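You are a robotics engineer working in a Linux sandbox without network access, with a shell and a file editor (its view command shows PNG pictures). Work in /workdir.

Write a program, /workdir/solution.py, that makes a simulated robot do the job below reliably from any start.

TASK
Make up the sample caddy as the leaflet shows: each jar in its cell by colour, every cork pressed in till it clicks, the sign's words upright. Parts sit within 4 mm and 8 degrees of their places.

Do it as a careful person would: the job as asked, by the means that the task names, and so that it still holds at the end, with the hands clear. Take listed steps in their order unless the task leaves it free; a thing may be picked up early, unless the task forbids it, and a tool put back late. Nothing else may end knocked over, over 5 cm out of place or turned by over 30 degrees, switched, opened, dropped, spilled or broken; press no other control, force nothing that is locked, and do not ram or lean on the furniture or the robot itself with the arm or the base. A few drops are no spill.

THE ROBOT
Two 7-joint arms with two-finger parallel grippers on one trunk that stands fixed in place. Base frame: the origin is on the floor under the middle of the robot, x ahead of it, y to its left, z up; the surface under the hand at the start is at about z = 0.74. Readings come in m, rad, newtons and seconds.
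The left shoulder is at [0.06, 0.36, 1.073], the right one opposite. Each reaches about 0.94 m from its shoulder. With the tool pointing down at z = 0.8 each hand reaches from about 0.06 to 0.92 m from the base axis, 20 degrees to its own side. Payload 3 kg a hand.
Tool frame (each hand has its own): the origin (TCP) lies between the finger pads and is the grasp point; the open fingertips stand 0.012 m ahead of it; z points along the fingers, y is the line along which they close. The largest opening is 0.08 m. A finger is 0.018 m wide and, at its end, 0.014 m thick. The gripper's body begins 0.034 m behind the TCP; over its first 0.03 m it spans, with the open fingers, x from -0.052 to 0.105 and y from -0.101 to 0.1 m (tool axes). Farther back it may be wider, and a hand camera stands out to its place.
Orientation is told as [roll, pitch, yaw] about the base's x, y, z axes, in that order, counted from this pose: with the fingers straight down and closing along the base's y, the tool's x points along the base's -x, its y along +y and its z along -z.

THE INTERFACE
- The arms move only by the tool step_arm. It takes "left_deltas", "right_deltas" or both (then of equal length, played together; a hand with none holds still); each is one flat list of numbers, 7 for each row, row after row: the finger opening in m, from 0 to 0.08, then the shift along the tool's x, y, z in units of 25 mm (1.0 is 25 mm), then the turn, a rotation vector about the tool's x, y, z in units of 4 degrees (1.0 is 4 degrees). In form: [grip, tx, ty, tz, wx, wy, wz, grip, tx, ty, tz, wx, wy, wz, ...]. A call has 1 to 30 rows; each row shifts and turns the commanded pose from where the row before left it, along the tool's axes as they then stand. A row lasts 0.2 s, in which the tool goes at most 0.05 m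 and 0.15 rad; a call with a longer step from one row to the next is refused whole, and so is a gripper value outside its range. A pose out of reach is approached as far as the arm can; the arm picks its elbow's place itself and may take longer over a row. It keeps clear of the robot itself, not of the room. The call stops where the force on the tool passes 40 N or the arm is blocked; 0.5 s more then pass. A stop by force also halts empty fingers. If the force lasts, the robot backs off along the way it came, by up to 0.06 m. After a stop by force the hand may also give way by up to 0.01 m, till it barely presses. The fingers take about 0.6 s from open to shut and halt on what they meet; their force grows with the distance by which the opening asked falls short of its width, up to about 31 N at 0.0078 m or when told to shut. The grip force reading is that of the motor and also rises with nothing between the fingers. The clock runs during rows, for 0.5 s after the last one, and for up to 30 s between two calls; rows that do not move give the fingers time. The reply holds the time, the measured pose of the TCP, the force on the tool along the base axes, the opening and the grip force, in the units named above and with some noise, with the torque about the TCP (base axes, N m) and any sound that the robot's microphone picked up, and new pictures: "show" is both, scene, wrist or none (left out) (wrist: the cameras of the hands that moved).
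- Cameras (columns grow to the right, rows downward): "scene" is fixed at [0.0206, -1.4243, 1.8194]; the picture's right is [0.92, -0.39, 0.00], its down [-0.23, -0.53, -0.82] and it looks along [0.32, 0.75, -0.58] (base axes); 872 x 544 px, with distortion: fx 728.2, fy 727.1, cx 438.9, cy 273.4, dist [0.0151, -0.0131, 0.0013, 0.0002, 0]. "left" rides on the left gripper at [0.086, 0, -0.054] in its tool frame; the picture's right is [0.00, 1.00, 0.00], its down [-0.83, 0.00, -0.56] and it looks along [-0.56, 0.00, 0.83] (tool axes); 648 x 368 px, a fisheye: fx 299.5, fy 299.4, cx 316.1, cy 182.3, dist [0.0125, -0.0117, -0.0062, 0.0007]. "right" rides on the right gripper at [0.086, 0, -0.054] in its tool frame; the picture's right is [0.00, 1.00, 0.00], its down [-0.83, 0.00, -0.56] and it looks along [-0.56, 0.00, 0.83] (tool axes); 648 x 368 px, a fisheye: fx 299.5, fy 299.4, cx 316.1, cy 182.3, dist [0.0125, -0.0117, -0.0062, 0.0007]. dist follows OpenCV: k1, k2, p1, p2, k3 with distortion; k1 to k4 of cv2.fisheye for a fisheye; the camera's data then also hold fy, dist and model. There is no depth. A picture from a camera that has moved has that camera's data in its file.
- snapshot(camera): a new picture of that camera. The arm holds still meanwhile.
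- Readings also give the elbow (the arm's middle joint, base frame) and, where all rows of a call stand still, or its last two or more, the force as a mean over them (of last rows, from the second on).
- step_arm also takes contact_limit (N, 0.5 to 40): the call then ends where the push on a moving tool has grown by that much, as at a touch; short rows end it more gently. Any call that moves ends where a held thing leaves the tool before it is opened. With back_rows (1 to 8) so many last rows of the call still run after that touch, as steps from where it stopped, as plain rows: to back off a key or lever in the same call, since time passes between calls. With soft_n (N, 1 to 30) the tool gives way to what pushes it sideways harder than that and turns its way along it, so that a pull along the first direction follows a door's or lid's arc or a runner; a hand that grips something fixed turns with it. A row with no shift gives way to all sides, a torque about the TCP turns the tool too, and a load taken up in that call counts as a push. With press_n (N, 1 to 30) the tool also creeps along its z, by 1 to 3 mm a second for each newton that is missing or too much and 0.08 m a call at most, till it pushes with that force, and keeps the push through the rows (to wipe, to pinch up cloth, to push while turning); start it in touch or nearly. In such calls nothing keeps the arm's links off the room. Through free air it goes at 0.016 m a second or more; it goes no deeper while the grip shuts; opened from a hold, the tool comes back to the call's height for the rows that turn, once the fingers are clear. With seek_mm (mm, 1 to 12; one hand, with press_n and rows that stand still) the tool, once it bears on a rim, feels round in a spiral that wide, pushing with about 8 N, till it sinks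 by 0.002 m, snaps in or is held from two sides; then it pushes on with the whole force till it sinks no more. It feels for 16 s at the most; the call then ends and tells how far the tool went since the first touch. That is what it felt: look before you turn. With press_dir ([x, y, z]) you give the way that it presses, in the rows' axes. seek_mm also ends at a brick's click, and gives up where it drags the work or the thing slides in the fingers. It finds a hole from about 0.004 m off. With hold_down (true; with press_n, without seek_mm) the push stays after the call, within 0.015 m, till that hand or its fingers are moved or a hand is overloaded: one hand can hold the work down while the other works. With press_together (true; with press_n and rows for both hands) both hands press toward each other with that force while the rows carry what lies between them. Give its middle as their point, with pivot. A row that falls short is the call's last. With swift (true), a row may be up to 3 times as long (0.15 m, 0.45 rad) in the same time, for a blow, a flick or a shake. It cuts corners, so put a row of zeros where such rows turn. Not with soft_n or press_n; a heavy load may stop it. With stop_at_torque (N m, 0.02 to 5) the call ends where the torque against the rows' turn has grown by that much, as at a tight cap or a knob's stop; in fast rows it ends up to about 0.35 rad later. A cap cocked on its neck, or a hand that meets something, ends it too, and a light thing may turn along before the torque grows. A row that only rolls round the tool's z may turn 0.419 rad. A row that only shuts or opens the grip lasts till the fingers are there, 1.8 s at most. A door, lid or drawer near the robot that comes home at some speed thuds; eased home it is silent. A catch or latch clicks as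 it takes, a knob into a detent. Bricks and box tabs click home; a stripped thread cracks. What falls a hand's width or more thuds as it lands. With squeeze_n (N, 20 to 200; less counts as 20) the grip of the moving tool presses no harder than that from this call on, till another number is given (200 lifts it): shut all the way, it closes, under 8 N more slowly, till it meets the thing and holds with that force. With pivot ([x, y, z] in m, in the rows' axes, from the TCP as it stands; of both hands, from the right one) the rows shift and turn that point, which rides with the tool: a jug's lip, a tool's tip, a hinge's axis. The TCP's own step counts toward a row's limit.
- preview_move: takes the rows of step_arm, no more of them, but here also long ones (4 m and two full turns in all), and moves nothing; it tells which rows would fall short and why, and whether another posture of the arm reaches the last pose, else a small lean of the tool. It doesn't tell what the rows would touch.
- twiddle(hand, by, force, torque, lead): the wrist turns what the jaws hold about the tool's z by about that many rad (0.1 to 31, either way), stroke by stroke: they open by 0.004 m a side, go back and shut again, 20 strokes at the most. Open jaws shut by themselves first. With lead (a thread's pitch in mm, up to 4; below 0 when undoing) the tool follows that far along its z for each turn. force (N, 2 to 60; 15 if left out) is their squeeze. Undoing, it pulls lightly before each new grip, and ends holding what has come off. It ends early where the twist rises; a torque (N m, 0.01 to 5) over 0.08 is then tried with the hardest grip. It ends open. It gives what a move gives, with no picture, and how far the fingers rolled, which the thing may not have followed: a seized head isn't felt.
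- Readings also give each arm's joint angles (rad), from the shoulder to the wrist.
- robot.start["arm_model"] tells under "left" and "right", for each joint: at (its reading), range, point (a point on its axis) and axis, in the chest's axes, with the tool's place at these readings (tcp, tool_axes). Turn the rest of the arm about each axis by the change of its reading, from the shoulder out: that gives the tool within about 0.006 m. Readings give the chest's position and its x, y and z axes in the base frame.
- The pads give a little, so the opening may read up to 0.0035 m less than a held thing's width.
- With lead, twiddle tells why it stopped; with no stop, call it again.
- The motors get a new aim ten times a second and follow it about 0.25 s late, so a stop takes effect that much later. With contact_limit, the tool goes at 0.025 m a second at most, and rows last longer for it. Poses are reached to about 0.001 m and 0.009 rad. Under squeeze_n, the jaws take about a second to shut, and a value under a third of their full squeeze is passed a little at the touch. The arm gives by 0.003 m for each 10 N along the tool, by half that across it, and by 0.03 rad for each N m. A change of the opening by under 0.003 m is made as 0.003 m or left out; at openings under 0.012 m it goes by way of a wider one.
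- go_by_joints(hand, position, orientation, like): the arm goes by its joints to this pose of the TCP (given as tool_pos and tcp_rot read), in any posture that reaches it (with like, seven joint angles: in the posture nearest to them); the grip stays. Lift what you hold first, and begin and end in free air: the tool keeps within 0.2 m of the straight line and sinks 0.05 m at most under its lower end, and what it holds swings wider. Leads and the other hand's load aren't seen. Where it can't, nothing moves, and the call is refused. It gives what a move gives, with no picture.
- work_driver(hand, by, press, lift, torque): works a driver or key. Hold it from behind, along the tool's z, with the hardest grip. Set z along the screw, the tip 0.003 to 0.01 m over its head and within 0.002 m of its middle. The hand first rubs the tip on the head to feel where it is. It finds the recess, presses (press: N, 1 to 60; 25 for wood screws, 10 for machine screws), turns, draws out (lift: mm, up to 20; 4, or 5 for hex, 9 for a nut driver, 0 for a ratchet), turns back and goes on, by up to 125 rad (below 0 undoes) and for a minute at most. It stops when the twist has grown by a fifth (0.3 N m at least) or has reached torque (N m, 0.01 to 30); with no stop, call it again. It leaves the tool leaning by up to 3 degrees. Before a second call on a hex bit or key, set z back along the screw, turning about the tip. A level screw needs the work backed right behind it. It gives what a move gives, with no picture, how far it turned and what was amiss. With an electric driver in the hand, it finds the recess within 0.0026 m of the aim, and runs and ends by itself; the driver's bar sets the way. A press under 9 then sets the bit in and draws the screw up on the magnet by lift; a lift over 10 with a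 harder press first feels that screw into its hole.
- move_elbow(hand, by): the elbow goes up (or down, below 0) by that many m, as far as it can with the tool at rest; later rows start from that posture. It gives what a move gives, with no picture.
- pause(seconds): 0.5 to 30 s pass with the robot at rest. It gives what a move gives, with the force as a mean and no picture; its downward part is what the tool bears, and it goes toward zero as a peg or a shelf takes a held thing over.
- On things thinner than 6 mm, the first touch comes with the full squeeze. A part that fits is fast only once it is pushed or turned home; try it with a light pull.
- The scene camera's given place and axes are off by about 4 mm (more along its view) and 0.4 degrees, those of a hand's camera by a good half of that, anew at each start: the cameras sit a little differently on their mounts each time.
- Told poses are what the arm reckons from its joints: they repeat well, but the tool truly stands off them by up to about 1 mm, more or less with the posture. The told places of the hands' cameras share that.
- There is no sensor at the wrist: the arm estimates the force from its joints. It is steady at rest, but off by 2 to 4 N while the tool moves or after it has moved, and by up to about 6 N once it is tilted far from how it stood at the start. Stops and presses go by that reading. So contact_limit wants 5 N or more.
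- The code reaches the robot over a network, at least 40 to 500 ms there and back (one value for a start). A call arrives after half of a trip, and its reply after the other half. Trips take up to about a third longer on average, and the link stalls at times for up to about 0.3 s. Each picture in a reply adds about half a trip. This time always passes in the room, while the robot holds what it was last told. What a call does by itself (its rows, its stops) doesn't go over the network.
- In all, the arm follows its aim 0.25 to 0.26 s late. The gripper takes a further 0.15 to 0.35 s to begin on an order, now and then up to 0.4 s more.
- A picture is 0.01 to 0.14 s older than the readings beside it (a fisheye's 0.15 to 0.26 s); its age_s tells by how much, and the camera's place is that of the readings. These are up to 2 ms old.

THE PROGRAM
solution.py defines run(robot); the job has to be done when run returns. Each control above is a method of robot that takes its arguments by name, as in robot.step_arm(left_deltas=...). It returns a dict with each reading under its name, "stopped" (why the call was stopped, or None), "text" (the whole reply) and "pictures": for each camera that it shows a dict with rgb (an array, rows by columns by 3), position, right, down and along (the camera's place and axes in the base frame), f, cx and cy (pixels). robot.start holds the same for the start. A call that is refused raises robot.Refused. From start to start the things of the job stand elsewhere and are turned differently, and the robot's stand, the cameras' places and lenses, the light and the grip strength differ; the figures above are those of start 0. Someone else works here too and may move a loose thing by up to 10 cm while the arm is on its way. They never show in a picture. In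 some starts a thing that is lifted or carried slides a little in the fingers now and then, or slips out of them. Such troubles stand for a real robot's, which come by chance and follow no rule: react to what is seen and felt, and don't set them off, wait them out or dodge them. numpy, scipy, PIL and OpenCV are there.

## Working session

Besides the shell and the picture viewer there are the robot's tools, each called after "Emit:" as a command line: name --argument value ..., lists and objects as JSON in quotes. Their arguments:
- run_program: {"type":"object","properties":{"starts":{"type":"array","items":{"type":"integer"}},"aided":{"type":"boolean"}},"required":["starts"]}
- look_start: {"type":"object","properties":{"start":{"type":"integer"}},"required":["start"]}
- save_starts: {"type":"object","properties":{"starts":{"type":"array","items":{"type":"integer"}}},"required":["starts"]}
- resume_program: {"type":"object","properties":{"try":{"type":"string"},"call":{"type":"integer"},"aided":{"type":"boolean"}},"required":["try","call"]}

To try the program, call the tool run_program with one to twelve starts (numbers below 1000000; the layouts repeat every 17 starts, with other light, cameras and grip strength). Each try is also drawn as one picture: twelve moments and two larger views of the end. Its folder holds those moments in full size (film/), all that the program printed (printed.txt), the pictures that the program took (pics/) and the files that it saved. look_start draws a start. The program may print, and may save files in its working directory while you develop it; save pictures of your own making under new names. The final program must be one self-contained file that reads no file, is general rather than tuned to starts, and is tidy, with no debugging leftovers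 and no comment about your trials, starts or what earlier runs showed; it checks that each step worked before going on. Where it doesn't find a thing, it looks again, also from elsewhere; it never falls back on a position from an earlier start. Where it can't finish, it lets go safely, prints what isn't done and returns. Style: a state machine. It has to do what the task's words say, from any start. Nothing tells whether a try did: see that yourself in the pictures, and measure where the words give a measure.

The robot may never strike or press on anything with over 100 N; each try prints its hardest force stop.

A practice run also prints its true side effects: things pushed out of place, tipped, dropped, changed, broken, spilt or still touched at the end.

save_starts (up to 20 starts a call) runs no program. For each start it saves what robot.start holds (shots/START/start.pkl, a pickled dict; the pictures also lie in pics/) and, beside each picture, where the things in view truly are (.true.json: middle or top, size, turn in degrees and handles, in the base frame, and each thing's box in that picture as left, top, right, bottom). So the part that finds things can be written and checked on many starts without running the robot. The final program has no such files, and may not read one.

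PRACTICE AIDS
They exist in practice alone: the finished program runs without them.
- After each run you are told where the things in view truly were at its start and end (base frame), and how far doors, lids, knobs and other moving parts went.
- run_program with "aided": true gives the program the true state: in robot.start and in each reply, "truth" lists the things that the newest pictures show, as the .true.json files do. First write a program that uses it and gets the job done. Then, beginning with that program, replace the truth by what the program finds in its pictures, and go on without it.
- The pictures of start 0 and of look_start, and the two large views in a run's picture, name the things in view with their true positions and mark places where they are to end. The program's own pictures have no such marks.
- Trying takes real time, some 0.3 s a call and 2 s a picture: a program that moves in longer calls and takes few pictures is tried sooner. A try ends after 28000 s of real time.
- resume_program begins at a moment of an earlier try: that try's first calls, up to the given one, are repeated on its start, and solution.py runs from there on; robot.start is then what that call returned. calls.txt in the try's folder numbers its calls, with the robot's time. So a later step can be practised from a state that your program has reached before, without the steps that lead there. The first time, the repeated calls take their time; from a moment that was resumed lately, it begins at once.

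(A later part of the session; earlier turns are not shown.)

```bash
cd /workdir; cat src/a_geom.py src/b_shapes.py src/c_parts.py
```

```text
"""Makes up the sample caddy as the leaflet shows it.

The job is a state machine (class Job): survey the table, bring the caddy within reach
of both arms, then put in the dividers, the jars, the corks, the spoon and the sign.
Things are found by laying their known edges over the pictures of the hand cameras.
Poses are 4 x 4 matrices in the base frame; lengths are in m, angles in degrees unless
they belong to a rotation vector or a joint.
"""
import collections
import contextlib
import copy
import enum
import functools
import itertools
import math

import cv2
import numpy as np
from scipy.spatial.transform import Rotation

cv2.setNumThreads(1)


# ------------------------------------------------------------------ poses

X, Y, Z = np.eye(3)


def unit(vectors):
    vectors = np.asarray(vectors, float)
    return vectors / (np.linalg.norm(vectors, axis=-1, keepdims=True) + 1e-12)


def rotation(vector):
    return cv2.Rodrigues(np.asarray(vector, float))[0]


def rotation_vector(matrix):
    return Rotation.from_matrix(matrix).as_rotvec()


def frame(position=(0, 0, 0), axes=np.eye(3)):
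    pose = np.eye(4)
    pose[:3, :3], pose[:3, 3] = axes, position
    return pose


def shift(x, y, z):
    return frame((x, y, z))


def turn(axis, degrees):
    return frame(axes=rotation(np.asarray(axis) * math.radians(degrees)))


def inverse(pose):
    return frame(-pose[:3, :3].T @ pose[:3, 3], pose[:3, :3].T)


def apply(pose, points):
    return np.asarray(points, float) @ pose[:3, :3].T + pose[:3, 3]


def origin(pose):
    return pose[:3, 3]


def moved(pose, offset):
    return frame(origin(pose) + offset, pose[:3, :3])


def placed(pose, position):
    return frame(position, pose[:3, :3])


def levelled(pose, height):
    """The pose set flat at a height."""
    return shift(*origin(pose)[:2], height) @ turn(Z, heading(pose[:3, 0]))


def swing_between(a, b):
    """The least turn that takes one direction to another."""
    return turn(unit(np.cross(a, b)), angle(a, b))


def heading(vector):
    return math.degrees(math.atan2(vector[1], vector[0]))


def angle(a, b):
    return math.degrees(math.acos(np.clip(unit(a) @ unit(b), -1, 1)))


def wrapped(degrees):
    return (degrees + 180) % 360 - 180


def grid(reach, step):
    """Offsets that fill a box of the given half sizes."""
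    lines = [np.arange(-round(r / step), round(r / step) + 1) * step for r in reach]
    return np.stack(np.meshgrid(*lines, indexing="ij"), -1).reshape(-1, 3)


def tool_pose(position, yaw=0.0, lean=0.0, toward=0.0):
    """The fingers point down, turned by yaw, their tips then swung toward a heading."""
    swing = turn(Z, toward) @ turn(Y, -lean) @ turn(Z, -toward)
    return placed(swing @ turn(Z, yaw) @ turn(Y, 180), position)


# ------------------------------------------------------------------ shapes

def box(xs, ys, zs):
    return np.array([sorted(xs), sorted(ys), sorted(zs)], float).T


def path(*corners):
    return list(zip(corners, corners[1:]))


def rectangle(xs, ys, z):
    (x0, x1), (y0, y1) = xs, ys
    return path((x0, y0, z), (x1, y0, z), (x1, y1, z), (x0, y1, z), (x0, y0, z))


def box_edges(solid):
    """The top rim and the upright edges of a box that stands on something."""
    xs, ys, (bottom, top) = solid.T
    return rectangle(xs, ys, top) + [((x, y, bottom), (x, y, top)) for x in xs for y in ys]


def circle(x, y, z, radius):
    return path(*[(x + radius * math.cos(a), y + radius * math.sin(a), z)
                  for a in np.linspace(0, 2 * math.pi, 17)])


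def along_lines(lines, step):
    """Points spread over straight lines, and the direction of the line at each."""
    points, directions = [np.zeros((0, 3))], [np.zeros((0, 3))]
    for start, end in np.array(lines, float).reshape(-1, 2, 3):
        count = max(1, round(np.linalg.norm(end - start) / step))
        points.append(start + np.outer(np.arange(1, count + 1) / (count + 1), end - start))
        directions.append(np.tile(unit(end - start), (count, 1)))
    return np.vstack(points), np.vstack(directions)


class Blocks:
    """A shape made of boxes, with the straight edges that show in a picture."""

    def __init__(self, boxes, lines=(), step=0.005):
        self.boxes = np.array(boxes)
        self.points, self.directions = along_lines(lines, step)
        low, high = self.boxes[:, 0].min(0), self.boxes[:, 1].max(0)
        self.centre, self.radius = (low + high) / 2, np.linalg.norm(high - low) / 2

    def skin(self):
        wires = sum((box_edges(b) + rectangle(*b.T[:2], b[0, 2]) for b in self.boxes), [])
        return np.vstack([along_lines(wires, 0.012)[0], [start for start, _ in wires]])

    def outline(self, eye):
        shown = ~self.hides(self.points, eye, -0.0002)
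        return self.points[shown], self.directions[shown]

    def hides(self, points, eye, margin):
        rays = (eye - points)[:, None] + 1e-12
        low = (self.boxes[:, 0] - margin - points[:, None]) / rays
        high = (self.boxes[:, 1] + margin - points[:, None]) / rays
        enter, leave = np.minimum(low, high).max(2), np.maximum(low, high).min(2)
        return ((enter < leave) & (leave > 0) & (leave < 1)).any(1)

    def distance(self, points):
        out = np.maximum(self.boxes[:, 0] - points[:, None], points[:, None] - self.boxes[:, 1])
        return (np.linalg.norm(np.maximum(out, 0), axis=2) + np.minimum(out.max(2), 0)).min(1)


class Plate(Blocks):
    """A thin plate that stands on its long edge, along x; it shows its rim, or edge-on both faces."""

    def __init__(self, length, height):
        self.length, self.height = length, height
        super().__init__([box((-length / 2, length / 2), (-0.0015, 0.0015), (0, height))])
        self.centre = np.array([0, 0, height / 2])
        rim = path(*[(x * length / 2, 0, z * height)
                     for x, z in ((-1, 0), (1, 0), (1, 1), (-1, 1), (-1, 0))])
        self.points, self.directions = along_lines(rim, 0.003)
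        self.normals = np.cross(Y, self.directions)
        self.corners = Blocks(self.boxes, [(np.add(corner, 0.001 * Y), np.add(corner, -0.001 * Y))
                                           for corner, _ in rim], 0.0002)

    def outline(self, eye):
        side = 0.0015 * Y * np.sign(eye[1])
        facing = ((eye - self.points) * self.normals).sum(1, keepdims=True) > 0
        points = self.points + np.where(facing, -side, side)
        if abs(eye[1]) > 0.01:
            return points, self.directions
        facing = facing[:, 0]
        corners, across = self.corners.outline(eye)
        return (np.vstack([self.points[facing] + 0.0015 * Y, self.points[facing] - 0.0015 * Y, corners]),
                np.vstack([self.directions[facing]] * 2 + [across]))


class Lathe:
    """A round shape about z, given by its profile and the rings (radius, height) that show."""

    def __init__(self, profile, rings, step=0.003):
        self.radii, self.heights = np.array(profile, float).T
        self.height, self.width = self.heights[-1], 2 * self.radii.max()
        self.centre = np.array([0, 0, self.height / 2])
        self.radius = math.hypot(self.height, self.width) / 2
        flank, slope = along_lines(path(*[(r, 0, z) for r, z in profile]), step)
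        steep = slope[:, 2] > 0.6
        self.flank, self.slope = flank[steep], slope[steep]
        spots = np.array([(r, z, a) for r, z in rings
                          for a in np.arange(0, 2 * math.pi - 1e-6, 2 * math.pi / round(5 * r / step))])
        r, z, a = spots.T
        self.points = np.c_[r * np.cos(a), r * np.sin(a), z]
        self.directions = np.c_[-np.sin(a), np.cos(a), 0 * a]
        self.skin = np.array([start for r, z in profile for start, _ in circle(0, 0, z, r)])

    def outline(self, eye):
        (r, _, z), (dr, _, dz) = self.flank.T, self.slope.T
        cosine = (r + dr / dz * (eye[2] - z)) / (math.hypot(eye[0], eye[1]) + 1e-9)
        r, z, dr, dz, cosine = (np.tile(v[abs(cosine) < 0.9], 2) for v in (r, z, dr, dz, cosine))
        a = math.atan2(eye[1], eye[0]) + np.arccos(cosine) * np.repeat([1, -1], len(r) // 2)
        points = np.vstack([self.points, np.c_[r * np.cos(a), r * np.sin(a), z]])
        directions = np.vstack([self.directions, np.c_[dr * np.cos(a), dr * np.sin(a), dz]])
        shown = ~self.hides(points, eye, -0.0003)
        return points[shown], directions[shown]

    def hides(self, points, eye, margin):
        rays = unit(eye - points)
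        nearest = ((self.centre - points) * rays).sum(1, keepdims=True)
        steps = np.maximum(nearest - self.radius, 0) + self.radius * np.linspace(0.04, 2, 20)
        probes = points[:, None] + steps[..., None] * rays[:, None]
        return (self.distance(probes) < margin).any(1)

    def distance(self, points):
        z = points[..., 2]
        out = np.hypot(points[..., 0], points[..., 1]) - np.interp(z, self.heights, self.radii)
        beyond = np.maximum(-z, z - self.height)
        return np.where((out > 0) & (beyond > 0), np.hypot(out, beyond), np.maximum(out, beyond))


def gap(body, others):
    """The least distance between a (shape, pose) pair and other such pairs, 0.05 m at most."""
    shape, pose = body
    least = 0.05
    for other, other_pose in others:
        relative = inverse(pose) @ other_pose
        if shape.distance(apply(relative, other.centre)[None])[0] < other.radius + least:
            least = min(least, shape.distance(apply(relative, other.skin)).min(),
                        other.distance(apply(inverse(relative), shape.skin)).min())
    return least


# ------------------------------------------------------------------ the things of the job

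TABLE = 0.740
BOARD = 0.748

# The caddy's frame lies on the table under its middle: x toward the spoon, y toward the sign.
CADDY_FLOOR, CADDY_TOP = 0.014, 0.044
CAVITY_X, CAVITY_Y = (-0.088, 0.056), (-0.055, 0.040)
CAVITY_MIDDLE = (-0.016, -0.0075)
CELL_PITCH = 0.049
SLOT_MIDDLE = (-0.016, 0.056)
SPOON_HOLE = (0.080, -0.0075)

# The leaflet's view from above: (column from the spoon's end, row from the sign's side).
CELLS = {"red": (0, 0), "yellow": (1, 0), "green": (2, 0),
         "blue": (0, 1), "orange": (1, 1), "purple": (2, 1)}

TABLE_COLOUR = (60, 81, 66)

# Middle and half width of the hue in degrees, then the ranges of saturation and value.
COLOURS = {
    "red": (1, 12, (0.50, 1), (0.12, 1)),
    "orange": (23, 8, (0.68, 1), (0.25, 1)),
    "yellow": (49, 10, (0.62, 1), (0.20, 1)),
    "green": (118, 22, (0.39, 1), (0.10, 1)),
    "blue": (222, 18, (0.35, 1), (0.12, 1)),
    "purple": (277, 28, (0.22, 1), (0.10, 1)),
    "tan": (34, 12, (0.20, 0.66), (0.25, 1)),
    "wood": (29, 14, (0.28, 0.8), (0.10, 1)),
    "table": (137, 40, (0.13, 0.45), (0.08, 1)),
    "white": (0, 180, (0, 0.2), (0.3, 1)),
    "dark": (0, 180, (0, 0.35), (0, 0.22)),
}


def caddy_shape():
    xs, ys, up = (-0.098, 0.098), (-0.065, 0.065), (0, CADDY_TOP)
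    walls = [box(xs, ys, (0, CADDY_FLOOR))]
    walls += [box(xs, pair, up) for pair in zip(ys, CAVITY_Y)]
    walls += [box(pair, ys, up) for pair in zip(xs, CAVITY_X)]
    (x, y), half = SLOT_MIDDLE, np.array([-1, 1])
    lines = rectangle(xs, ys, CADDY_TOP) + rectangle(CAVITY_X, CAVITY_Y, CADDY_TOP)
    lines += rectangle(x + 0.0655 * half, y + 0.0019 * half, CADDY_TOP)
    lines += rectangle(CAVITY_X, CAVITY_Y, CADDY_FLOOR) + circle(*SPOON_HOLE, CADDY_TOP, 0.0055)
    return Blocks(walls, lines)


def rack_shape():
    """The rack's frame lies on its board under the sign, with the axes of the plates."""
    rails = [box((-0.083, 0.083), (y - 0.009, y + 0.009), (0, height))
             for y, height in ((0, 0.025), (-0.045, 0.012), (-0.09, 0.012), (-0.135, 0.012))]
    solids = rails + [box((0.133, 0.167), (-0.067, -0.033), (0, 0.025))]
    board = box((-0.10, 0.20), (-0.30, 0.02), (TABLE - BOARD, 0))
    return Blocks(solids + [board], sum(map(box_edges, solids + [board]), []), 0.008)


@functools.lru_cache(maxsize=None)
def hand_shape(opening_mm):
    """The fingers, the gripper's body, its camera and the wrist, in the tool frame."""
    solids = [box((-0.034, 0.034), (-0.103, 0.103), (-0.11, -0.034)),
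              box((0.034, 0.105), (-0.02, 0.02), (-0.08, -0.036)),
              box((-0.052, 0.052), (-0.052, 0.052), (-0.26, -0.055))]
    for side in (-1, 1):
        for across, zs in (((0, 0.0145), (-0.007, 0.012)), ((0.004, 0.023), (-0.014, -0.003)),
                           ((0.010, 0.036), (-0.034, -0.011))):
            solids.append(box((-0.009, 0.009), side * (np.add(across, opening_mm / 2000)), zs))
    return Blocks(solids)


CADDY = caddy_shape()
RACK = rack_shape()
JAR_BOARD = Blocks([RACK.boxes[-1]], box_edges(RACK.boxes[-1]), 0.008)
LONG_DIVIDER = Plate(0.151, 0.040)
SHORT_DIVIDER = Plate(0.102, 0.040)
SIGN = Plate(0.130, 0.115)
JAR = Lathe([(0.0198, 0), (0.0213, 0.002), (0.0213, 0.0405), (0.0155, 0.0465), (0.0155, 0.060)],
            [(0.0208, 0.0005), (0.0155, 0.060), (0.0123, 0.060)])
CORK = Lathe([(0.0112, 0), (0.012, 0.009), (0.016, 0.0091), (0.016, 0.0215), (0.0147, 0.023)],
             [(0.0112, 0), (0.0158, 0.0091), (0.0155, 0.0225)], 0.0025)
SPOON = Lathe([(0.002, 0), (0.005, 0.004), (0.005, 0.075), (0.012, 0.085), (0.012, 0.099), (0.003, 0.109)],
              [(0.003, 0.001)])
ON_JAR = shift(0, 0, 0.051)
FINGERTIPS = 0.012
PLATE_WIDTHS = (0.001, 0.005)

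# The leans from upright at which round things come to rest.
TILTS = {JAR: (0, 20, 90), CORK: (0, 20, 62, 92, 180)}

# How near to its seat the hand takes a part at most, and how near shows that the part has gone in.
DEPTHS = {LONG_DIVIDER: (0.0, 0.004), SHORT_DIVIDER: (0.016, 0.019), JAR: (-0.001, 0.012),
          CORK: (0.0, 0.0055), SPOON: (-0.002, 0.005), SIGN: (-0.002, 0.005)}
```

```bash
cd /workdir; cat src/d_vision.py src/e_find.py
```

```text
# ------------------------------------------------------------------ seeing

PIXEL = 0.001


def sample(image, pixels, method=cv2.INTER_LINEAR):
    """An image's values at pixels given as an array of rows by columns by two."""
    return cv2.remap(image, np.ascontiguousarray(pixels, np.float32), None, method)


def white_balance(picture):
    """The gains that give the table top, which fills much of the picture, its known colour."""
    pixels = cv2.blur(np.asarray(picture["rgb"], np.float32), (5, 5))[::4, ::4].reshape(-1, 3)
    casts = np.log(pixels[(pixels[:, 1] > 25) & (pixels[:, 1] < 170)] / TABLE_COLOUR + 0.01)
    casts -= casts[:, 1:2]
    cast = np.zeros(3)
    for reach in (0.18, 0.12, 0.08, 0.06):
        alike = np.linalg.norm(casts - cast, axis=1) < reach
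        cast = np.median(casts[alike], axis=0) if alike.sum() > 100 else cast
    return np.exp(-cast).astype(np.float32)


class View:
    """One picture of a hand camera. `blockers` are the (shape, pose) pairs of the hands and their loads."""

    def __init__(self, picture, mount, gains, blockers):
        self.picture, self.rgb, self.gains = picture, np.asarray(picture["rgb"]), gains
        axes = Rotation.from_matrix(np.array([picture[k] for k in ("right", "down", "along")]).T)
        self.told = frame(picture["position"], axes.as_matrix())
        self.camera = self.told @ mount
        self.focal = np.array([picture["f"], picture["fy"]])
        self.middle = np.array([picture["cx"], picture["cy"]])
        self.distortion = picture["dist"]
        self.blockers = blockers

    @property
    def eye(self):
        return origin(self.camera)

    def shrunk(self, point):
        """The picture with pixels that span a millimetre at a point, in which rounded edges look crisp."""
        scale = min(1.0, np.linalg.norm(point - self.eye) / (PIXEL * self.focal[0]))
        (f, fy), (cx, cy) = self.focal * scale, (self.middle + 0.5) * scale - 0.5
        rgb = cv2.resize(self.rgb, None, fx=scale, fy=scale, interpolation=cv2.INTER_AREA)
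        return View(dict(self.picture, rgb=rgb, f=f, fy=fy, cx=cx, cy=cy),
                    inverse(self.told) @ self.camera, self.gains, self.blockers)

    def project(self, points):
        local = (points - self.eye) @ self.camera[:3, :3]
        out = np.hypot(local[..., 0], local[..., 1]) + 1e-12
        off_axis = np.minimum(np.arctan2(out, local[..., 2]), 1.3)
        bent = off_axis * np.polyval([*self.distortion[::-1], 1], off_axis ** 2)
        return local[..., :2] * (bent / out)[..., None] * self.focal + self.middle

    def linearised(self, points):
        """The pixels of points, and how they move with a shift (point, base axis, pixel axis)."""
        pixels = self.project(points[:, None] + np.vstack([np.zeros(3), 1e-4 * np.eye(3)]))
        return pixels[:, 0], (pixels[:, 1:] - pixels[:, :1]) / 1e-4

    def shows(self, points, others=(), own=None):
        """Which points lie in the lens's circle with no hand or other thing before them."""
        half = np.array(self.rgb.shape[1::-1]) / 2
        off = self.project(points) - half
        shown = (abs(off) < half - 4).all(1) & (np.linalg.norm(off, axis=1) < 0.93 * half[0])
        blockers = [(shape, pose) for shape, pose in self.blockers if shape is not own]
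        for things, margin in ((blockers, 0.002), (others, 0.0)):
            for shape, pose in things:
                if shown.any():
                    back = inverse(pose)
                    shown[shown] = ~shape.hides(apply(back, points[shown]), apply(back, self.eye), margin)
        return shown

    def edges_of(self, shape, pose, others=()):
        """The shape's visible edge points, with pixels, pixel shifts and normals in the picture."""
        points, directions = shape.outline(apply(inverse(pose), self.eye))
        points, directions = apply(pose, points), directions @ pose[:3, :3].T
        shown = self.shows(points, others, shape)
        pixels, shifts = self.linearised(points[shown])
        along = unit(np.einsum("pa,pab->pb", directions[shown], shifts))
        return points[shown], pixels, shifts, np.c_[-along[:, 1], along[:, 0]]

    def smooth(self):
        return cv2.GaussianBlur(self.rgb * self.gains, (0, 0), 0.7)

    def edge_field(self):
        """Cosine and sine of twice the gradient's direction, fading where the picture is flat."""
        light = np.log(self.smooth + 25)
        dx, dy = (cv2.Sobel(light, -1, *order, scale=1 / 8) for order in ((1, 0), (0, 1)))
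        tensor = np.dstack([(dx * dx).sum(2), (dy * dy).sum(2), (dx * dy).sum(2)])
        xx, yy, xy = cv2.split(cv2.GaussianBlur(tensor, (0, 0), 0.7))
        return np.dstack([xx - yy, 2 * xy]) / (xx + yy + 0.018 ** 2)[..., None]

    def has_colour(self, points, colour):
        middle, width, saturation, value = COLOURS[colour]
        found = sample(self.smooth, self.project(points)) / 255
        h, s, v = cv2.split(cv2.cvtColor(found, cv2.COLOR_RGB2HSV))
        return ((abs(wrapped(h - middle)) <= width) & (s >= saturation[0]) & (s <= saturation[1])
                & (v >= value[0]) & (v <= value[1]))

    def edge_strength(self, points):
        strength = cv2.GaussianBlur(np.linalg.norm(self.edge_field, axis=2), (0, 0), 2)
        return sample(strength, self.project(points))

    def nearest_edges(self, pixels, normals, reach):
        """How far along its normal the picture's edge lies from each pixel, and its contrast."""
        steps = np.arange(-reach - 1.5, reach + 1.6, 0.25)
        profile = sample(self.smooth, pixels[:, None] + normals[:, None] * steps[:, None], cv2.INTER_CUBIC)
        contrast = np.linalg.norm(profile[:, 6:] - profile[:, :-6], axis=2)
        before, here, after = contrast[:, :-2], contrast[:, 1:-1], contrast[:, 2:]
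        steps = steps[4:-4]
        merit = np.sqrt(here) * np.exp(-0.5 * (steps / reach) ** 2) * (here >= before) * (here > after)
        pick = np.arange(len(pixels)), merit.argmax(1)
        bend = np.minimum(before[pick] - 2 * here[pick] + after[pick], -1e-6)
        return steps[pick[1]] + 0.125 * (before[pick] - after[pick]) / bend, here[pick] * (merit[pick] > 0)


def match(shape, pose, views, offsets=np.zeros((1, 3)), others=()):
    """How well the pictures show the shape's edges, from 0 to 1, for each offset of the pose."""
    total, count = np.zeros(len(offsets)), 0
    for view in views:
        _, pixels, shifts, normals = view.edges_of(shape, pose, others)
        if len(pixels):
            spots = pixels + (offsets @ shifts.transpose(1, 0, 2).reshape(3, -1)).reshape(len(offsets), -1, 2)
            wanted = np.c_[normals[:, 0] ** 2 - normals[:, 1] ** 2, 2 * normals.prod(1)]
            total += sample(view.edge_field, spots).reshape(len(offsets), -1) @ wanted.ravel()
            count += len(pixels)
    return total / (count + 10)


def search(shape, poses, views, offsets, others=()):
    """The best (match, pose) among the poses, each tried at all the offsets."""
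    best = -1.0, poses[0]
    for pose in poses:
        scores = match(shape, pose, views, offsets, others)
        if scores.max() > best[0]:
            best = scores.max(), moved(pose, offsets[scores.argmax()])
    return best


def edge_equations(shape, pose, view, others, reach):
    """Points, pixel misses and the misses' gradients, weighted against stray edges."""
    points, pixels, shifts, normals = view.edges_of(shape, pose, others)
    if not len(points):
        return points, np.zeros(0), points
    miss, contrast = view.nearest_edges(pixels, normals, reach)
    weight = np.clip(contrast / 25 - 0.15, 0, 1) / np.sqrt(1 + (miss / (0.3 * reach)) ** 2) / reach
    return points, miss * weight, np.einsum("pab,pb->pa", shifts, normals) * weight[:, None]


def turned(shape, pose, axis, degrees):
    middle = frame(apply(pose, shape.centre))
    return middle @ turn(axis, degrees) @ inverse(middle) @ pose


def twisted(pose, about, twist):
    """The pose after a shift and a turn that are given in the frame `about`."""
    return about @ frame(twist[:3], rotation(twist[3:])) @ inverse(about) @ pose


def twist_rows(points, gradients, about):
    axes = about[:3, :3]
    return np.hstack([gradients @ axes, np.cross(points - origin(about), gradients) @ axes])


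def fit(shape, pose, views, freedom, axes=np.eye(3), others=(), reaches=(4, 3, 2, 2, 1.5, 1.5)):
    """Lays the shape's edges on those of the pictures.

    `freedom` tells how far the shape may shift along and turn about `axes`.
    """
    spread = np.r_[freedom[:3], np.radians(freedom[3:])]
    start, gone = pose, np.zeros(6)
    about = frame(apply(pose, shape.centre), axes)
    for reach in reaches:
        points, misses, gradients = (np.concatenate(part) for part in zip(
            *(edge_equations(shape, pose, view, others, reach) for view in views)))
        rows = twist_rows(points, gradients, about) * spread
        gone += np.linalg.solve(rows.T @ rows + np.eye(6), rows.T @ misses - gone)
        pose = twisted(start, about, gone * spread)
    return pose


def fit_mount(shape, pose, views):
    """How a camera sits off its told place, from its pictures of one shape that lies flat."""
    spread = np.r_[0.004, 0.004, 0, 0, 0, 0.05, [0.003] * 3, [0.005] * 3]
    start, about, gone = pose, frame(origin(pose)), np.zeros(12)
    for view in views:
        view.camera = view.told
    poses = [turned(shape, pose, Z, degrees) for degrees in (-1, 0, 1)]
    offsets = [origin(search(shape, poses, [view], grid([0.009] * 3, 0.001))[1]) - origin(pose) for view in views]
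    rows = np.vstack([np.c_[X, Y, -view.told[:3, :3]] for view in views])
    shifts = [0, 1, 6, 7, 8]
    gone[shifts] = np.linalg.lstsq(rows, np.concatenate(offsets), rcond=None)[0] / spread[shifts]
    for reach in (6, 4, 3, 2, 2, 1.5, 1.5, 1.5):
        pose = twisted(start, about, (gone * spread)[:6])
        mount = twisted(np.eye(4), np.eye(4), (gone * spread)[6:])
        rows, misses = [], []
        for view in views:
            view.camera = view.told @ mount
            points, miss, gradients = edge_equations(shape, pose, view, (), reach)
            rows.append(np.hstack([twist_rows(points, gradients, about),
                                   -twist_rows(points, gradients, view.camera)]) * spread)
            misses.append(miss)
        rows = np.vstack(rows)
        gone += np.linalg.solve(rows.T @ rows + np.eye(12), rows.T @ np.concatenate(misses) - gone)
    return mount, pose


def ground_map(views, measure, height, area):
    """Spots 5 mm apart over an area (x0, x1, y0, y1), and a measure's mean over the pictures."""
    xs, ys = np.arange(*area[:2], 0.005), np.arange(*area[2:], 0.005)
    spots = np.stack(np.meshgrid(xs, ys, [height], indexing="ij"), -1)[:, :, 0]
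    votes, weights = np.zeros(spots.shape[:2]), np.zeros(spots.shape[:2])
    for view in views:
        steepness = unit(view.eye - spots)[..., 2]
        weight = steepness ** 4 * (steepness > 0.55)
        weight[weight > 0] *= view.shows(spots[weight > 0])
        votes += weight * measure(view, spots)
        weights += weight
    return spots, votes / (weights + 0.01)


def colour_map(views, colour, height, area):
    return ground_map(views, lambda view, spots: view.has_colour(spots, colour), height, area)


def peaks(spots, share, size, count, least):
    """The spots about which a patch of that size is richest, the best first."""
    share = cv2.GaussianBlur(share, (0, 0), size / 0.015)
    found = []
    while len(found) < count and share.max() > least:
        found.append(spots.reshape(-1, 3)[share.argmax()])
        share[np.linalg.norm(spots - found[-1], axis=2) < size] = 0
    return found


def best_views(views, point, count=3):
    """The pictures that show a point from nearest by."""
    around = point + grid((0.02, 0.02, 0), 0.02)
    merit = [view.shows(around).mean() / np.linalg.norm(view.eye - point) ** 2 for view in views]
    return [views[i] for i in np.argsort(merit)[::-1][:count] if merit[i] >= 0.3 * max(merit)]


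# ------------------------------------------------------------------ finding things

FLAT = np.array([0.004, 0.004, 0, 0, 0, 3])


def best(findings):
    """The best of some (match, pose) pairs."""
    return max(findings, key=lambda each: each[0], default=(0.0, None))


def centred(shape, pose, spot):
    """The pose, shifted level so that the shape's middle comes over the spot."""
    return moved(pose, (spot - apply(pose, shape.centre)) * (1, 1, 0))


def settle(shape, pose, views, reach, turns=(0,), others=(), freedom=FLAT):
    """Looks for a shape that rests near a pose; gives (match, pose)."""
    poses = [turned(shape, pose, Z, degrees) for degrees in turns]
    offsets = grid((reach, reach, 0), np.clip(reach / 8, 0.001, 0.003))
    pose = fit(shape, search(shape, poses, views, offsets, others)[1], views, freedom, others=others)
    return match(shape, pose, views, others=others)[0], pose


def scan(shape, pose, views):
    """Looks for a flat-lying shape that has been pushed away from a pose."""
    offsets = grid((0.03, 0.03, 0), 0.003)
    rough = best(search(shape, [moved(turned(shape, pose, Z, degrees), tile) for degrees in range(-30, 31, 5)],
                        views, offsets) for tile in grid((0.12, 0.12, 0), 0.06) if np.linalg.norm(tile) < 0.15)
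    return settle(shape, rough[1], views, 0.004, (-2, 0, 2))


def find_caddy(views, area):
    """The caddy is looked for about dark patches amid wood, which could be its floor."""
    spots, dark = colour_map(views, "dark", TABLE + CADDY_FLOOR, area)
    wood = cv2.GaussianBlur(colour_map(views, "wood", TABLE + CADDY_TOP, area)[1], (0, 0), 8)
    bare = colour_map(views, "table", TABLE + CADDY_FLOOR, area)[1]
    found = (0.0, None)
    for spot in peaks(spots, dark * wood * (1 - 0.7 * bare), 0.06, 6, 0.005):
        near = best_views(views, spot)
        poses = [shift(*spot[:2], TABLE) @ turn(Z, yaw) @ shift(*np.negative(CAVITY_MIDDLE), 0)
                 for yaw in range(0, 360, 5)]
        rough = search(CADDY, poses, near, grid((0.036, 0.036, 0), 0.003))[1]
        found = best([found, settle(CADDY, rough, near, 0.004, (-2, 0, 2))])
        if found[0] > 0.6:
            break
    return found


def find_boards(views, area):
    """The rack and the jars' board, each as (match, pose), from the large tan patches."""
    boards = []
    for spot in peaks(*colour_map(views, "tan", BOARD, area), 0.25, 2, 0.3):
        near = best_views(views, spot)
        facing = centred(JAR_BOARD, shift(*spot) @ turn(Z, -90), spot)
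        score, pose = settle(JAR_BOARD, facing, near, 0.054, range(-30, 31, 3))
        boards.append((settle(RACK, pose, near, 0.006, (-1, 0, 1)), (score, pose)))
    boards.sort(key=lambda each: each[1][0] - each[0][0])
    return best(rack for rack, _ in boards[:1]), best(board for _, board in boards[1:])


def find_table(views):
    """The part of the table that the job is on, as (x0, x1, y0, y1)."""
    spots, bare = colour_map(views, "table", TABLE, (0.30, 0.80, -0.75, 0.85))
    ys = spots[0, bare.mean(0) > 0.3, 1]
    return (0.30, 0.97, ys[0], ys[-1]) if len(ys) > 100 else None


def find_room(views, area, behind):
    """What the hands must keep off: the table, what stands at its ends, and the leaflet.

    The leaflet is the white band that leans back on its easel beyond x = behind.
    """
    right, left = area[2:]
    room = [(Blocks([box((0.2, 1.3), (right, left), (0.6, TABLE)),
                     box((-0.6, 1.3), (left, left + 0.3), (0, 1.8)),
                     box((0.2, 1.3), (right - 0.5, right), (0.6, 0.86))]), np.eye(4))]
    spots, white = colour_map(views, "white", TABLE + 0.004, (behind, behind + 0.06, right + 0.1, left - 0.1))
    band = (white > 0.5).sum(0) >= 2
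    band &= np.convolve(band, np.ones(16))[:len(band)] > 10
    if band.sum() > 12:
        end = spots[0, band, 1].max()
        foot = np.median(spots[(white > 0.5).argmax(0)[band], 0, 0])
        sheet = Blocks([box((0, 0.25), (end - 0.43, end), (0, 0.42))])
        room.append((sheet, shift(foot, 0, TABLE) @ turn(Y, 28)))
    return room


def resting_poses(shape, tilt, ground=TABLE):
    """The ways in which a round thing may rest at a tilt."""
    poses = [turn(Z, yaw) @ turn(Y, tilt) for yaw in range(0, 360, 360 if tilt % 180 == 0 else 45 if tilt < 45 else 20)]
    return [moved(pose, Z * (ground - apply(pose, shape.skin)[:, 2].min())) for pose in poses]


def find_round(shape, spot, views, reach, others=(), grounds=(TABLE, BOARD)):
    """Looks for a jar or a cork about a spot, however it rests; leaning is taken as less likely."""
    small, offsets = [view.shrunk(spot) for view in views], grid((reach, reach, 0), 0.002)
    found = []
    for tilt, ground in itertools.product(TILTS[shape], grounds):
        rough = [search(shape, [centred(shape, pose, spot)], small, offsets, others)
                 for pose in resting_poses(shape, tilt, ground)]
        freedom = np.array([0.003, 0.003, 0.001] + [3 if tilt % 180 else 0.3] * 2 + [8])
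        for _, pose in sorted(rough, key=lambda each: -each[0])[:2]:
            pose = fit(shape, pose, small, freedom, others=others, reaches=(3, 2, 1.5))
            pose = search(shape, [pose], views, grid([0.001] * 3, 0.0005), others)[1]
            pose = fit(shape, pose, views, freedom, others=others, reaches=(3, 2, 1.5))
            found.append((match(shape, pose, views, others=others)[0] - 0.08 * (tilt == 20), pose))
    return best(found)


def find_jar(colour, views, area, others=()):
    """A jar is looked for about the patches of its colour."""
    found = (0.0, None)
    for spot in peaks(*colour_map(views, colour, TABLE + 0.035, area), 0.05, 6, 0.12):
        near = best_views(views, spot)
        score, pose = find_round(JAR, spot, near, 0.016, others)
        if colour_share(JAR, pose, near, colour) > 0.3:
            found = best([found, (score, pose)])
        if found[0] > 0.55:
            break
    return found


def colour_share(shape, pose, views, colour):
    """How much of a round thing's core has the colour in the pictures."""
    core = apply(pose, shape.centre + grid((shape.width / 3, shape.width / 3, shape.height / 2.5), 0.005))
    seen = np.concatenate([view.has_colour(core[None], colour)[0, view.shows(core)] for view in views])
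    return seen.sum() / (len(seen) + 1)


def find_corks(views, area, others=()):
    """Corks are looked for wherever the pictures are tan and not plain; the best come first."""
    height = TABLE + 0.017
    spots, tan = colour_map(views, "tan", height, area)
    busy = ground_map(views, View.edge_strength, height, area)[1]
    likely = (cv2.blur(tan, (3, 3)) > 0.5) & (cv2.blur(busy, (7, 7)) > 0.12)
    for shape, pose in others:
        likely[likely] = shape.distance(apply(inverse(pose), spots[likely] + 0.002 * Z)) > 0.008
    offsets = np.vstack([grid((0.02, 0.02, 0), 0.0025) + Z * lift for lift in (0, 0.008)])
    poses = resting_poses(CORK, 0) + resting_poses(CORK, 90)[::2]
    rough = []
    for row, column in np.unique(np.argwhere(likely) // 8, axis=0):
        spot = spots[0, 0] + np.array([8 * row + 3.5, 8 * column + 3.5, 0]) * 0.005
        rough.append(search(CORK, [centred(CORK, pose, spot) for pose in poses], best_views(views, spot), offsets, others))
    corks = []
    for score, pose in distinct(rough)[:12]:
        spot = apply(pose, CORK.centre)
        near = best_views(views, spot)
        score, pose = find_round(CORK, spot, near, 0.008, others)
        if colour_share(CORK, pose, near, "tan") > 0.5 and gap((CORK, pose), others) > -0.005:
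            corks.append((score, pose))
    return distinct(corks)


def distinct(corks):
    """Of (match, pose) pairs that overlap only the best is kept."""
    kept = []
    for score, pose in sorted(corks, key=lambda each: -each[0]):
        if all(np.linalg.norm(apply(pose, CORK.centre) - apply(other, CORK.centre)) > 0.028 for _, other in kept):
            kept.append((score, pose))
    return kept
```

```bash
cd /workdir; cat src/f_arm.py src/g_plan.py
```

```text
# ------------------------------------------------------------------ the robot

class Trouble(Exception):
    """A step did not work out."""


class Thing:
    """Something on the table; `sure` is false while it has to be looked for."""

    def __init__(self, name, shape, pose=None):
        self.name, self.shape, self.pose = name, shape, pose
        self.sure = pose is not None

    @property
    def body(self):
        return self.shape, self.pose

    @property
    def centre(self):
        return apply(self.pose, self.shape.centre)

    def seen_at(self, pose):
        self.pose, self.sure = pose, True

    def missed(self, why):
        self.sure = False
        return Trouble(f"the {self.name} {why}")


class Chain:
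    """An arm's joints, as the robot describes them. The third joint's angle is called the swivel."""

    # Balls that cover the forearm: how far each lies from the elbow toward the wrist, and their radii.
    SHARES, RADII = np.array([0, 0.5, 1]), np.array([0.13, 0.105, 0.09])

    def __init__(self, model, chest):
        self.points, self.axes = apply(chest, model["point"]), unit(model["axis"]) @ chest[:3, :3].T
        self.rest, (self.low, self.high) = np.array(model["at"]), np.transpose(model["range"])
        self.tool = chest @ frame(model["tcp"], np.transpose(model["tool_axes"]))

    def forward(self, joints):
        """The tool's pose, and a point and a direction for each joint's axis."""
        pose, points, axes = np.eye(4), [], []
        for point, axis, change in zip(self.points, self.axes, joints - self.rest):
            points.append(apply(pose, point))
            axes.append(pose[:3, :3] @ axis)
            swing = rotation(axis * change)
            pose = pose @ frame(point - swing @ point, swing)
        return pose @ self.tool, np.array(points), np.array(axes)

    def solve(self, target, joints, swivel=None, rounds=8):
        """The joints that reach a pose by the least change, with a given swivel if any."""
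        for _ in range(rounds):
            pose, points, axes = self.forward(joints)
            miss = np.r_[origin(target) - origin(pose), rotation_vector(target[:3, :3] @ pose[:3, :3].T)]
            slopes = np.hstack([np.cross(axes, origin(pose) - points), axes]).T
            if swivel is not None:
                slopes, miss = np.vstack([slopes, np.eye(7)[2]]), np.r_[miss, swivel - joints[2]]
            if abs(miss).max() < 0.001:
                break
            change = slopes.T @ np.linalg.solve(slopes @ slopes.T + 1e-4 * np.eye(len(miss)), miss)
            joints = joints + change / max(1, abs(change).max() / 0.4)
        return joints

    def track(self, way, joints, swivel=None):
        return [joints := self.solve(pose, joints, swivel, 3) for pose in way]

    def strain(self, way, postures, obstacles):
        """Zero while the arm gets to each pose with its forearm free and its joints at ease; 1 is too much."""
        poses, points, _ = map(np.array, zip(*map(self.forward, postures)))
        postures = np.array(postures)
        balls = (points[:, 3:4] + self.SHARES[:, None] * (points[:, 4:5] - points[:, 3:4])).reshape(-1, 3)
        overlap = max((self.RADII - shape.distance(apply(inverse(pose), balls)).reshape(-1, 3)).max()
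                      for shape, pose in obstacles)
        spare = np.minimum(postures - self.low, self.high - postures).min()
        miss = np.linalg.norm(poses[:, :3, 3] - np.array(way)[:, :3, 3], axis=1).max()
        return (max(0, overlap / 0.02) + np.clip(1 - spare / 0.15, 0, 3) / 3 + max(0, miss / 0.015 - 0.2)
                + np.clip(abs(postures[:, 2]).max() - 0.7, 0, 0.5))


class Rig:
    """Both arms, the robot's latest reply, and whether a click has been heard."""

    def __init__(self, robot):
        self.robot, self.reply = robot, robot.start
        self.left, self.right = Arm(self, "left"), Arm(self, "right")
        self.arms = (self.left, self.right)
        self.clicked = False

    def other(self, arm):
        return self.left if arm is self.right else self.right

    def call(self, control, ways, **options):
        """Makes one call that takes arms along their ways, and takes note of what came of it."""
        try:
            self.reply = control(**options)
        except self.robot.Refused as refusal:
            raise Trouble(str(refusal)) from refusal
        self.clicked |= any(sound in self.reply["text"].partition("heard:")[2] for sound in ("snap", "click"))
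        for arm, way in ways.items():
            arm.follow(way, pressing="press_n" in options)
        for arm in self.arms:
            arm.check_load()

    def play(self, ways, look=False, **options):
        """Takes arms through their lists of poses, a row for each; gives the new views, if any."""
        count = max(map(len, ways.values())) + look
        ways = {arm: way + way[-1:] * (count - len(way)) for arm, way in ways.items()}
        for first in range(0, count, 30):
            parts = {arm: way[first:first + 30] for arm, way in ways.items()}
            rows = {f"{arm.side}_deltas": arm.rows(part) for arm, part in parts.items()}
            if look and first + 30 >= count:
                options["show"] = "wrist"
            self.call(self.robot.step_arm, parts, **rows, **options)
            if self.reply["stopped"]:
                break
        return [self.view(arm) for arm in ways if "show" in options]

    def view(self, arm):
        loads = [each.load.body for each in self.arms if each.load]
        return View(self.reply["pictures"][arm.side], arm.mount, arm.gains, [each.hand for each in self.arms] + loads)

    def travel(self, routes, look=False, step=0.04):
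        """Moves arms through free air, each by way of its own list of poses."""
        views = self.play({arm: arm.way([arm.aim] + route, step) for arm, route in routes.items()}, look)
        if self.reply["stopped"]:
            raise Trouble(self.reply["stopped"])
        for arm, route in routes.items():
            if np.linalg.norm(origin(arm.pose) - origin(route[-1])) > 0.025:
                raise Trouble(f"the {arm.side} hand fell short of its aim")
        return views


class Arm:
    """One arm: its readings, the pose it was last told (`aim`), and what it holds.

    `hold` is the load's pose in the tool frame.
    """

    def __init__(self, rig, side):
        self.rig, self.side = rig, side
        self.outward = 1 if side == "left" else -1
        chest = frame(rig.reply["chest position"], np.transpose(rig.reply["chest axes"]))
        self.chain = Chain(rig.reply["arm_model"][side], chest)
        self.shoulder = self.chain.points[0]
        self.aim, self.opening = self.pose, 0.08
        self.mount, self.gains = np.eye(4), white_balance(rig.reply["pictures"][side])
        self.load, self.hold, self.held_width = None, None, None
        self.first_view = View(rig.reply["pictures"][side], self.mount, self.gains, [])
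        self.camera_in_tool = inverse(self.pose) @ self.first_view.told

    @property
    def pose(self):
        axes = Rotation.from_euler("xyz", self.rig.reply[f"{self.side}_tcp_rot"]).as_matrix()
        return frame(self.rig.reply[f"{self.side}_tool_pos"], axes) @ turn(Y, 180)

    @property
    def joints(self):
        return np.array(self.rig.reply[f"{self.side}_joint angles"])

    @property
    def width(self):
        return self.rig.reply[f"{self.side}_gripper_width"]

    @property
    def hand(self):
        return hand_shape(round(1000 * self.width)), self.pose

    def bodies(self, pose, opening=None):
        """The hand and its load as they would be with the tool at a pose."""
        hand = hand_shape(round(1000 * (self.width if opening is None else opening))), pose
        return [hand] + ([(self.load.shape, pose @ self.hold)] if self.load else [])

    def imagined_view(self, pose, blockers):
        view = copy.copy(self.first_view)
        view.camera, view.blockers = pose @ self.camera_in_tool, self.bodies(pose) + blockers
        return view

    # ---- reach

    def attitude(self, pose):
        """The tool's swing from straight down and its yaw (rad), the yaw as the wrist can turn to it."""
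        swing = unit(np.cross(-Z, pose[:3, 2])) * math.radians(angle(-Z, pose[:3, 2]))
        yaw = heading(-rotation(swing).T @ pose[:3, 0])
        middle = self.middle_yaw(pose)
        return np.r_[swing[:2], math.radians(middle + wrapped(yaw - middle))]

    def middle_yaw(self, pose):
        return heading(origin(pose) - 0.2 * pose[:3, 2] - self.shoulder) - 45 * self.outward

    def stretch(self, pose):
        """How far the wrist is from the shoulder; the straight arm spans 0.72 m."""
        along = pose[:3, 2]
        flange = origin(pose) - 0.207 * along - self.shoulder
        return np.linalg.norm(flange - 0.088 * unit(flange - along * (flange @ along)))

    def wrist_turn(self, pose):
        return abs(math.degrees(self.attitude(pose)[2]) - self.middle_yaw(pose))

    def reaches(self, *poses):
        """A quick test of reach; `fits` is the thorough one."""
        return all(0.26 < self.stretch(pose) < 0.712 and self.wrist_turn(pose) < 148 for pose in poses)

    def fits(self, pose, obstacles):
        way = self.way([self.chain.tool, pose], 0.1, 0.3)
        postures = (self.chain.track(way + [pose], self.chain.rest, swivel)[-1:] for swivel in (0, 0.6, -0.6))
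        return any(self.chain.strain([pose], posture, obstacles) < 0.05 for posture in postures)

    def strain(self, route, obstacles, swivel=None):
        """The strain along a route, if the arm takes the given swivel at its first pose."""
        way = self.way(route)
        joints = self.chain.solve(route[0], self.chain.solve(route[0], self.joints), swivel)
        return self.chain.strain(way, self.chain.track(way, joints), obstacles)

    def effort(self, pose):
        return np.linalg.norm(self.attitude(pose) - self.attitude(self.aim))

    # ---- moves

    def way(self, route, step=0.04, swing=0.125):
        """A pose for each row, straight from the first pose of the route through the others."""
        poses = []
        for start, end in zip(route, route[1:]):
            before, after = (np.r_[origin(pose), self.attitude(pose)] for pose in (start, end))
            change = after - before
            count = math.ceil(max(np.linalg.norm(change[:3]) / step, np.linalg.norm(change[3:]) / swing, 0.1))
            for x, y, z, swing_x, swing_y, yaw in np.linspace(before, after, count + 1)[1:]:
                poses.append(frame((x, y, z), rotation((swing_x, swing_y, 0)) @ rotation(Z * yaw)) @ turn(Y, 180))
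        return poses

    def rows(self, way):
        steps = [inverse(before) @ after for before, after in zip([self.aim] + way, way)]
        return [float(value) for step in steps for value in
                (self.opening, *origin(step) / 0.025, *np.degrees(rotation_vector(step[:3, :3])) / 4)]

    def follow(self, way, pressing):
        """Brings the aim up to date after a call. A press shifts it unseen, which shows in the next free move."""
        reply, pose = self.rig.reply, self.pose
        if "commanded pose is now the measured" in reply["text"]:
            self.aim = pose
        elif reply["stopped"]:
            spots = [placed(end, origin(start) + share * (origin(end) - origin(start)))
                     for start, end in zip([self.aim] + way, way) for share in np.linspace(0, 1, 21)]
            self.aim = min(spots, key=lambda spot: np.linalg.norm(origin(spot) - origin(pose))
                           + 0.1 * np.linalg.norm(spot[:3, :3] - pose[:3, :3]))
        else:
            self.aim = way[-1]
        if not pressing and np.linalg.norm(reply[f"{self.side}_ft_force"]) < 6:
            if np.linalg.norm(origin(pose) - origin(self.aim)) > 0.0018:
                self.aim = placed(self.aim, origin(pose))
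            if np.linalg.norm(rotation_vector(pose[:3, :3].T @ self.aim[:3, :3])) > 0.012:
                self.aim = placed(pose, origin(self.aim))

    def go(self, *route, look=False, step=0.04):
        return self.rig.travel({self: list(route)}, look, step)

    def creep(self, target, limit=9, step=0.01):
        """Goes slowly to a pose and tells whether it got there without a touch."""
        self.rig.play({self: self.way([self.aim, target], step)}, contact_limit=limit)
        return not self.rig.reply["stopped"]

    def steer(self, target):
        """Moves by the measured miss, which is finer than aiming at the target itself."""
        swing = target[:3, :3] @ self.pose[:3, :3].T
        if np.linalg.norm(rotation_vector(swing)) < 0.004:
            swing = np.eye(3)
        self.go(frame(origin(self.aim) + origin(target) - origin(self.pose), swing @ self.aim[:3, :3]))

    def press(self, force, rows=2, **options):
        """Presses straight down."""
        down = [float(value) for value in self.aim[:3, :3].T @ -Z]
        self.rig.play({self: [self.aim] * rows}, press_n=force, press_dir=down, **options)

    def swivel_to(self, swivel):
        """Swings the elbow round, in steps so small that the tool stays where it is."""
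        aim, start = self.aim, self.joints[2]
        orientation = Rotation.from_matrix((aim @ turn(Y, 180))[:3, :3]).as_euler("xyz")
        for value in np.linspace(start, swivel, math.ceil(abs(swivel - start) / 0.45) + 1)[1:]:
            like = self.chain.solve(aim, self.joints, value)
            self.rig.call(self.rig.robot.go_by_joints, {self: [aim]}, hand=self.side, position=origin(aim).tolist(),
                          orientation=orientation.tolist(), like=like.tolist())

    # ---- the fingers

    def jaws(self, opening):
        self.opening = opening
        self.rig.play({self: [self.aim]})

    def take(self, thing, hold):
        self.load, self.hold, self.held_width = thing, hold, self.width
        thing.seen_at(self.pose @ hold)

    def check_load(self):
        if self.load:
            self.load.pose = self.pose @ self.hold
            if self.width < 0.4 * self.held_width:
                lost, self.load = self.load, None
                raise lost.missed("has slipped out of the fingers")

    def release(self, opening):
        self.load = None
        self.jaws(opening)


# ------------------------------------------------------------------ planning

# The ways to sweep the table: the near and the far x, the height, the yaw and the lean.
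SWEEPS = ((0.48, 0.70, 1.0, 0, 12), (0.44, 0.66, 1.03, 0, 25), (0.52, 0.72, 1.0, 35, 12), (0.52, 0.72, 1.0, -35, 12))
STANDING_TILTS = (0, 5, 10, 15, 20, 24)
SWIVELS = (0, 0.3, -0.3, 0.6, -0.6)


def face_grip(point, flip, tilt=0):
    """A tool pose in a thing's frame that closes along its y; tilt above 0 lifts the camera."""
    return frame(point) @ turn(Z, flip) @ turn(Y, 180 + tilt)


def sign_grip(outward):
    """Each hand takes its own end of the sign's top edge and leans away from the other."""
    return face_grip((-0.03 * outward, 0, SIGN.height - 0.008), 90 - 90 * outward, -30)


def spun_like(pose, model):
    """A round thing's pose, turned about its own axis so that it lies as much like the model as it can."""
    return placed(swing_between(model[:3, 2], pose[:3, 2]) @ model, origin(pose))


def backed(pose, distance=0.06):
    return pose @ shift(0, 0, -distance)


def looking_at(point, yaw, distance, steep=27):
    """A tool pose whose camera has the point in its free middle, `steep` degrees off the vertical."""
    pose = tool_pose(point, yaw, steep - 27, yaw)
    return pose @ turn(Y, -27) @ shift(0, 0, -distance) @ turn(Y, 27) @ shift(-0.086, 0, 0.054)


def lowest(bodies):
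    return min(apply(pose, shape.skin)[:, 2].min() for shape, pose in bodies)


def centred_hold(shape, hold):
    """Where a thing comes to lie once the pads have closed on it from both sides."""
    grip_point = apply(inverse(hold), np.zeros(3))
    if shape not in (JAR, CORK):
        anchor, now = grip_point * (1, 0, 1), hold[:3, 1]
        wanted = Y * np.sign(now[1])
    elif abs(hold[1, 2]) > 0.7:
        anchor, now = shape.centre, hold[:3, 2]
        wanted = Y * np.sign(now[1])
    else:
        anchor, now = grip_point * Z, hold[:3, 2]
        wanted = now * (1, 0, 1)
    about = frame(apply(hold, anchor))
    hold = about @ swing_between(now, wanted) @ inverse(about) @ hold
    return moved(hold, -Y * apply(hold, anchor)[1])


def round_grips(shape, pose):
    """Tool poses, in its own frame, that take a jar or a cork; the plainest first."""
    lean, top_side = angle(pose[:3, 2], Z), heading(pose[2, :3])
    if lean < 40:
        return [backed(face_grip((0, 0, shape.height - 0.0015 - 0.00006 * abs(tilt)), spin, tilt), 0.005 * (tilt > 50))
                for tilt in (0, 10, -10, 20, -20, 30, 40, 47, 52, 57) for spin in range(0, 360, 10)]
    if lean > 140:
        return [face_grip(shape.centre, spin, 180 + tilt) for tilt in (45, 35, 20) for spin in range(0, 360, 15)]
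    waist, backs = ((0, 0, 0.030), (-0.002, 0.002)) if shape is JAR else ((0, 0, 0.016), (0.002, 0.006))
    across = [face_grip(waist, roll, lean - slant) @ turn(Z, flip) for roll in (0, 15, -15, 30, -30)
              for slant in (45, 35, 25, 50, 10, 0, -15, -30, -45, 56, -52, -57) for flip in (0, 180)]
    by_ends = [face_grip(shape.centre, roll, 90) @ turn(Z, flip)
               for roll in (0, 15, -15, 30, -30, 42, -42, 50, -50, 56, -56) for flip in (90, -90)]
    middle = frame(shape.centre)
    return [backed(middle @ turn(pose[2, :3], skew) @ inverse(middle) @ turn(Z, top_side) @ grip, back)
            for skew in (0, 14, -14) for grip in across + by_ends for back in backs]


def setting_pose(shape, hold, tilt):
    """The tool's pose that rests a round load at a tilt on the origin, with the least lean of the hand."""
    axis = (turn(Y, 180) @ hold)[:3, 2]
    tool = turn(unit(np.cross(axis, Z)), angle(axis, Z) - tilt) @ turn(Y, 180)
    return moved(tool, -apply(tool @ hold, shape.centre) * (1, 1, 0) - Z * lowest([(shape, tool @ hold)]))


def can_stand(shape, grip):
    """Whether a grip lets the hand set a round thing down so nearly upright that it falls on its foot."""
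    tool = setting_pose(shape, inverse(grip), STANDING_TILTS[-1])
    return lowest([(hand_shape(50), tool)]) > 0.004


def opening_for(shape, grip):
    """How wide the fingers go round a jar or a cork, which they take across or by its ends."""
    return 0.016 + (shape.height if abs(grip[2, 1]) > 0.7 else shape.width)


def free_spots(views, area, half_sizes, wanted):
    """Spots of bare table with that much room about them, the nearest to the wanted one first."""
    spots, bare = colour_map(views, "table", TABLE + 0.008, area)
    window = np.ones([2 * round(size / 0.005) + 1 for size in half_sizes], np.uint8)
    solid = cv2.medianBlur((bare > 0.5).astype(np.uint8), 3)
    free = spots[cv2.erode(solid, window, borderValue=0) > 0] * (1, 1, 0) + TABLE * Z
    return free[np.argsort(np.linalg.norm(free[:, :2] - wanted, axis=1))]
```

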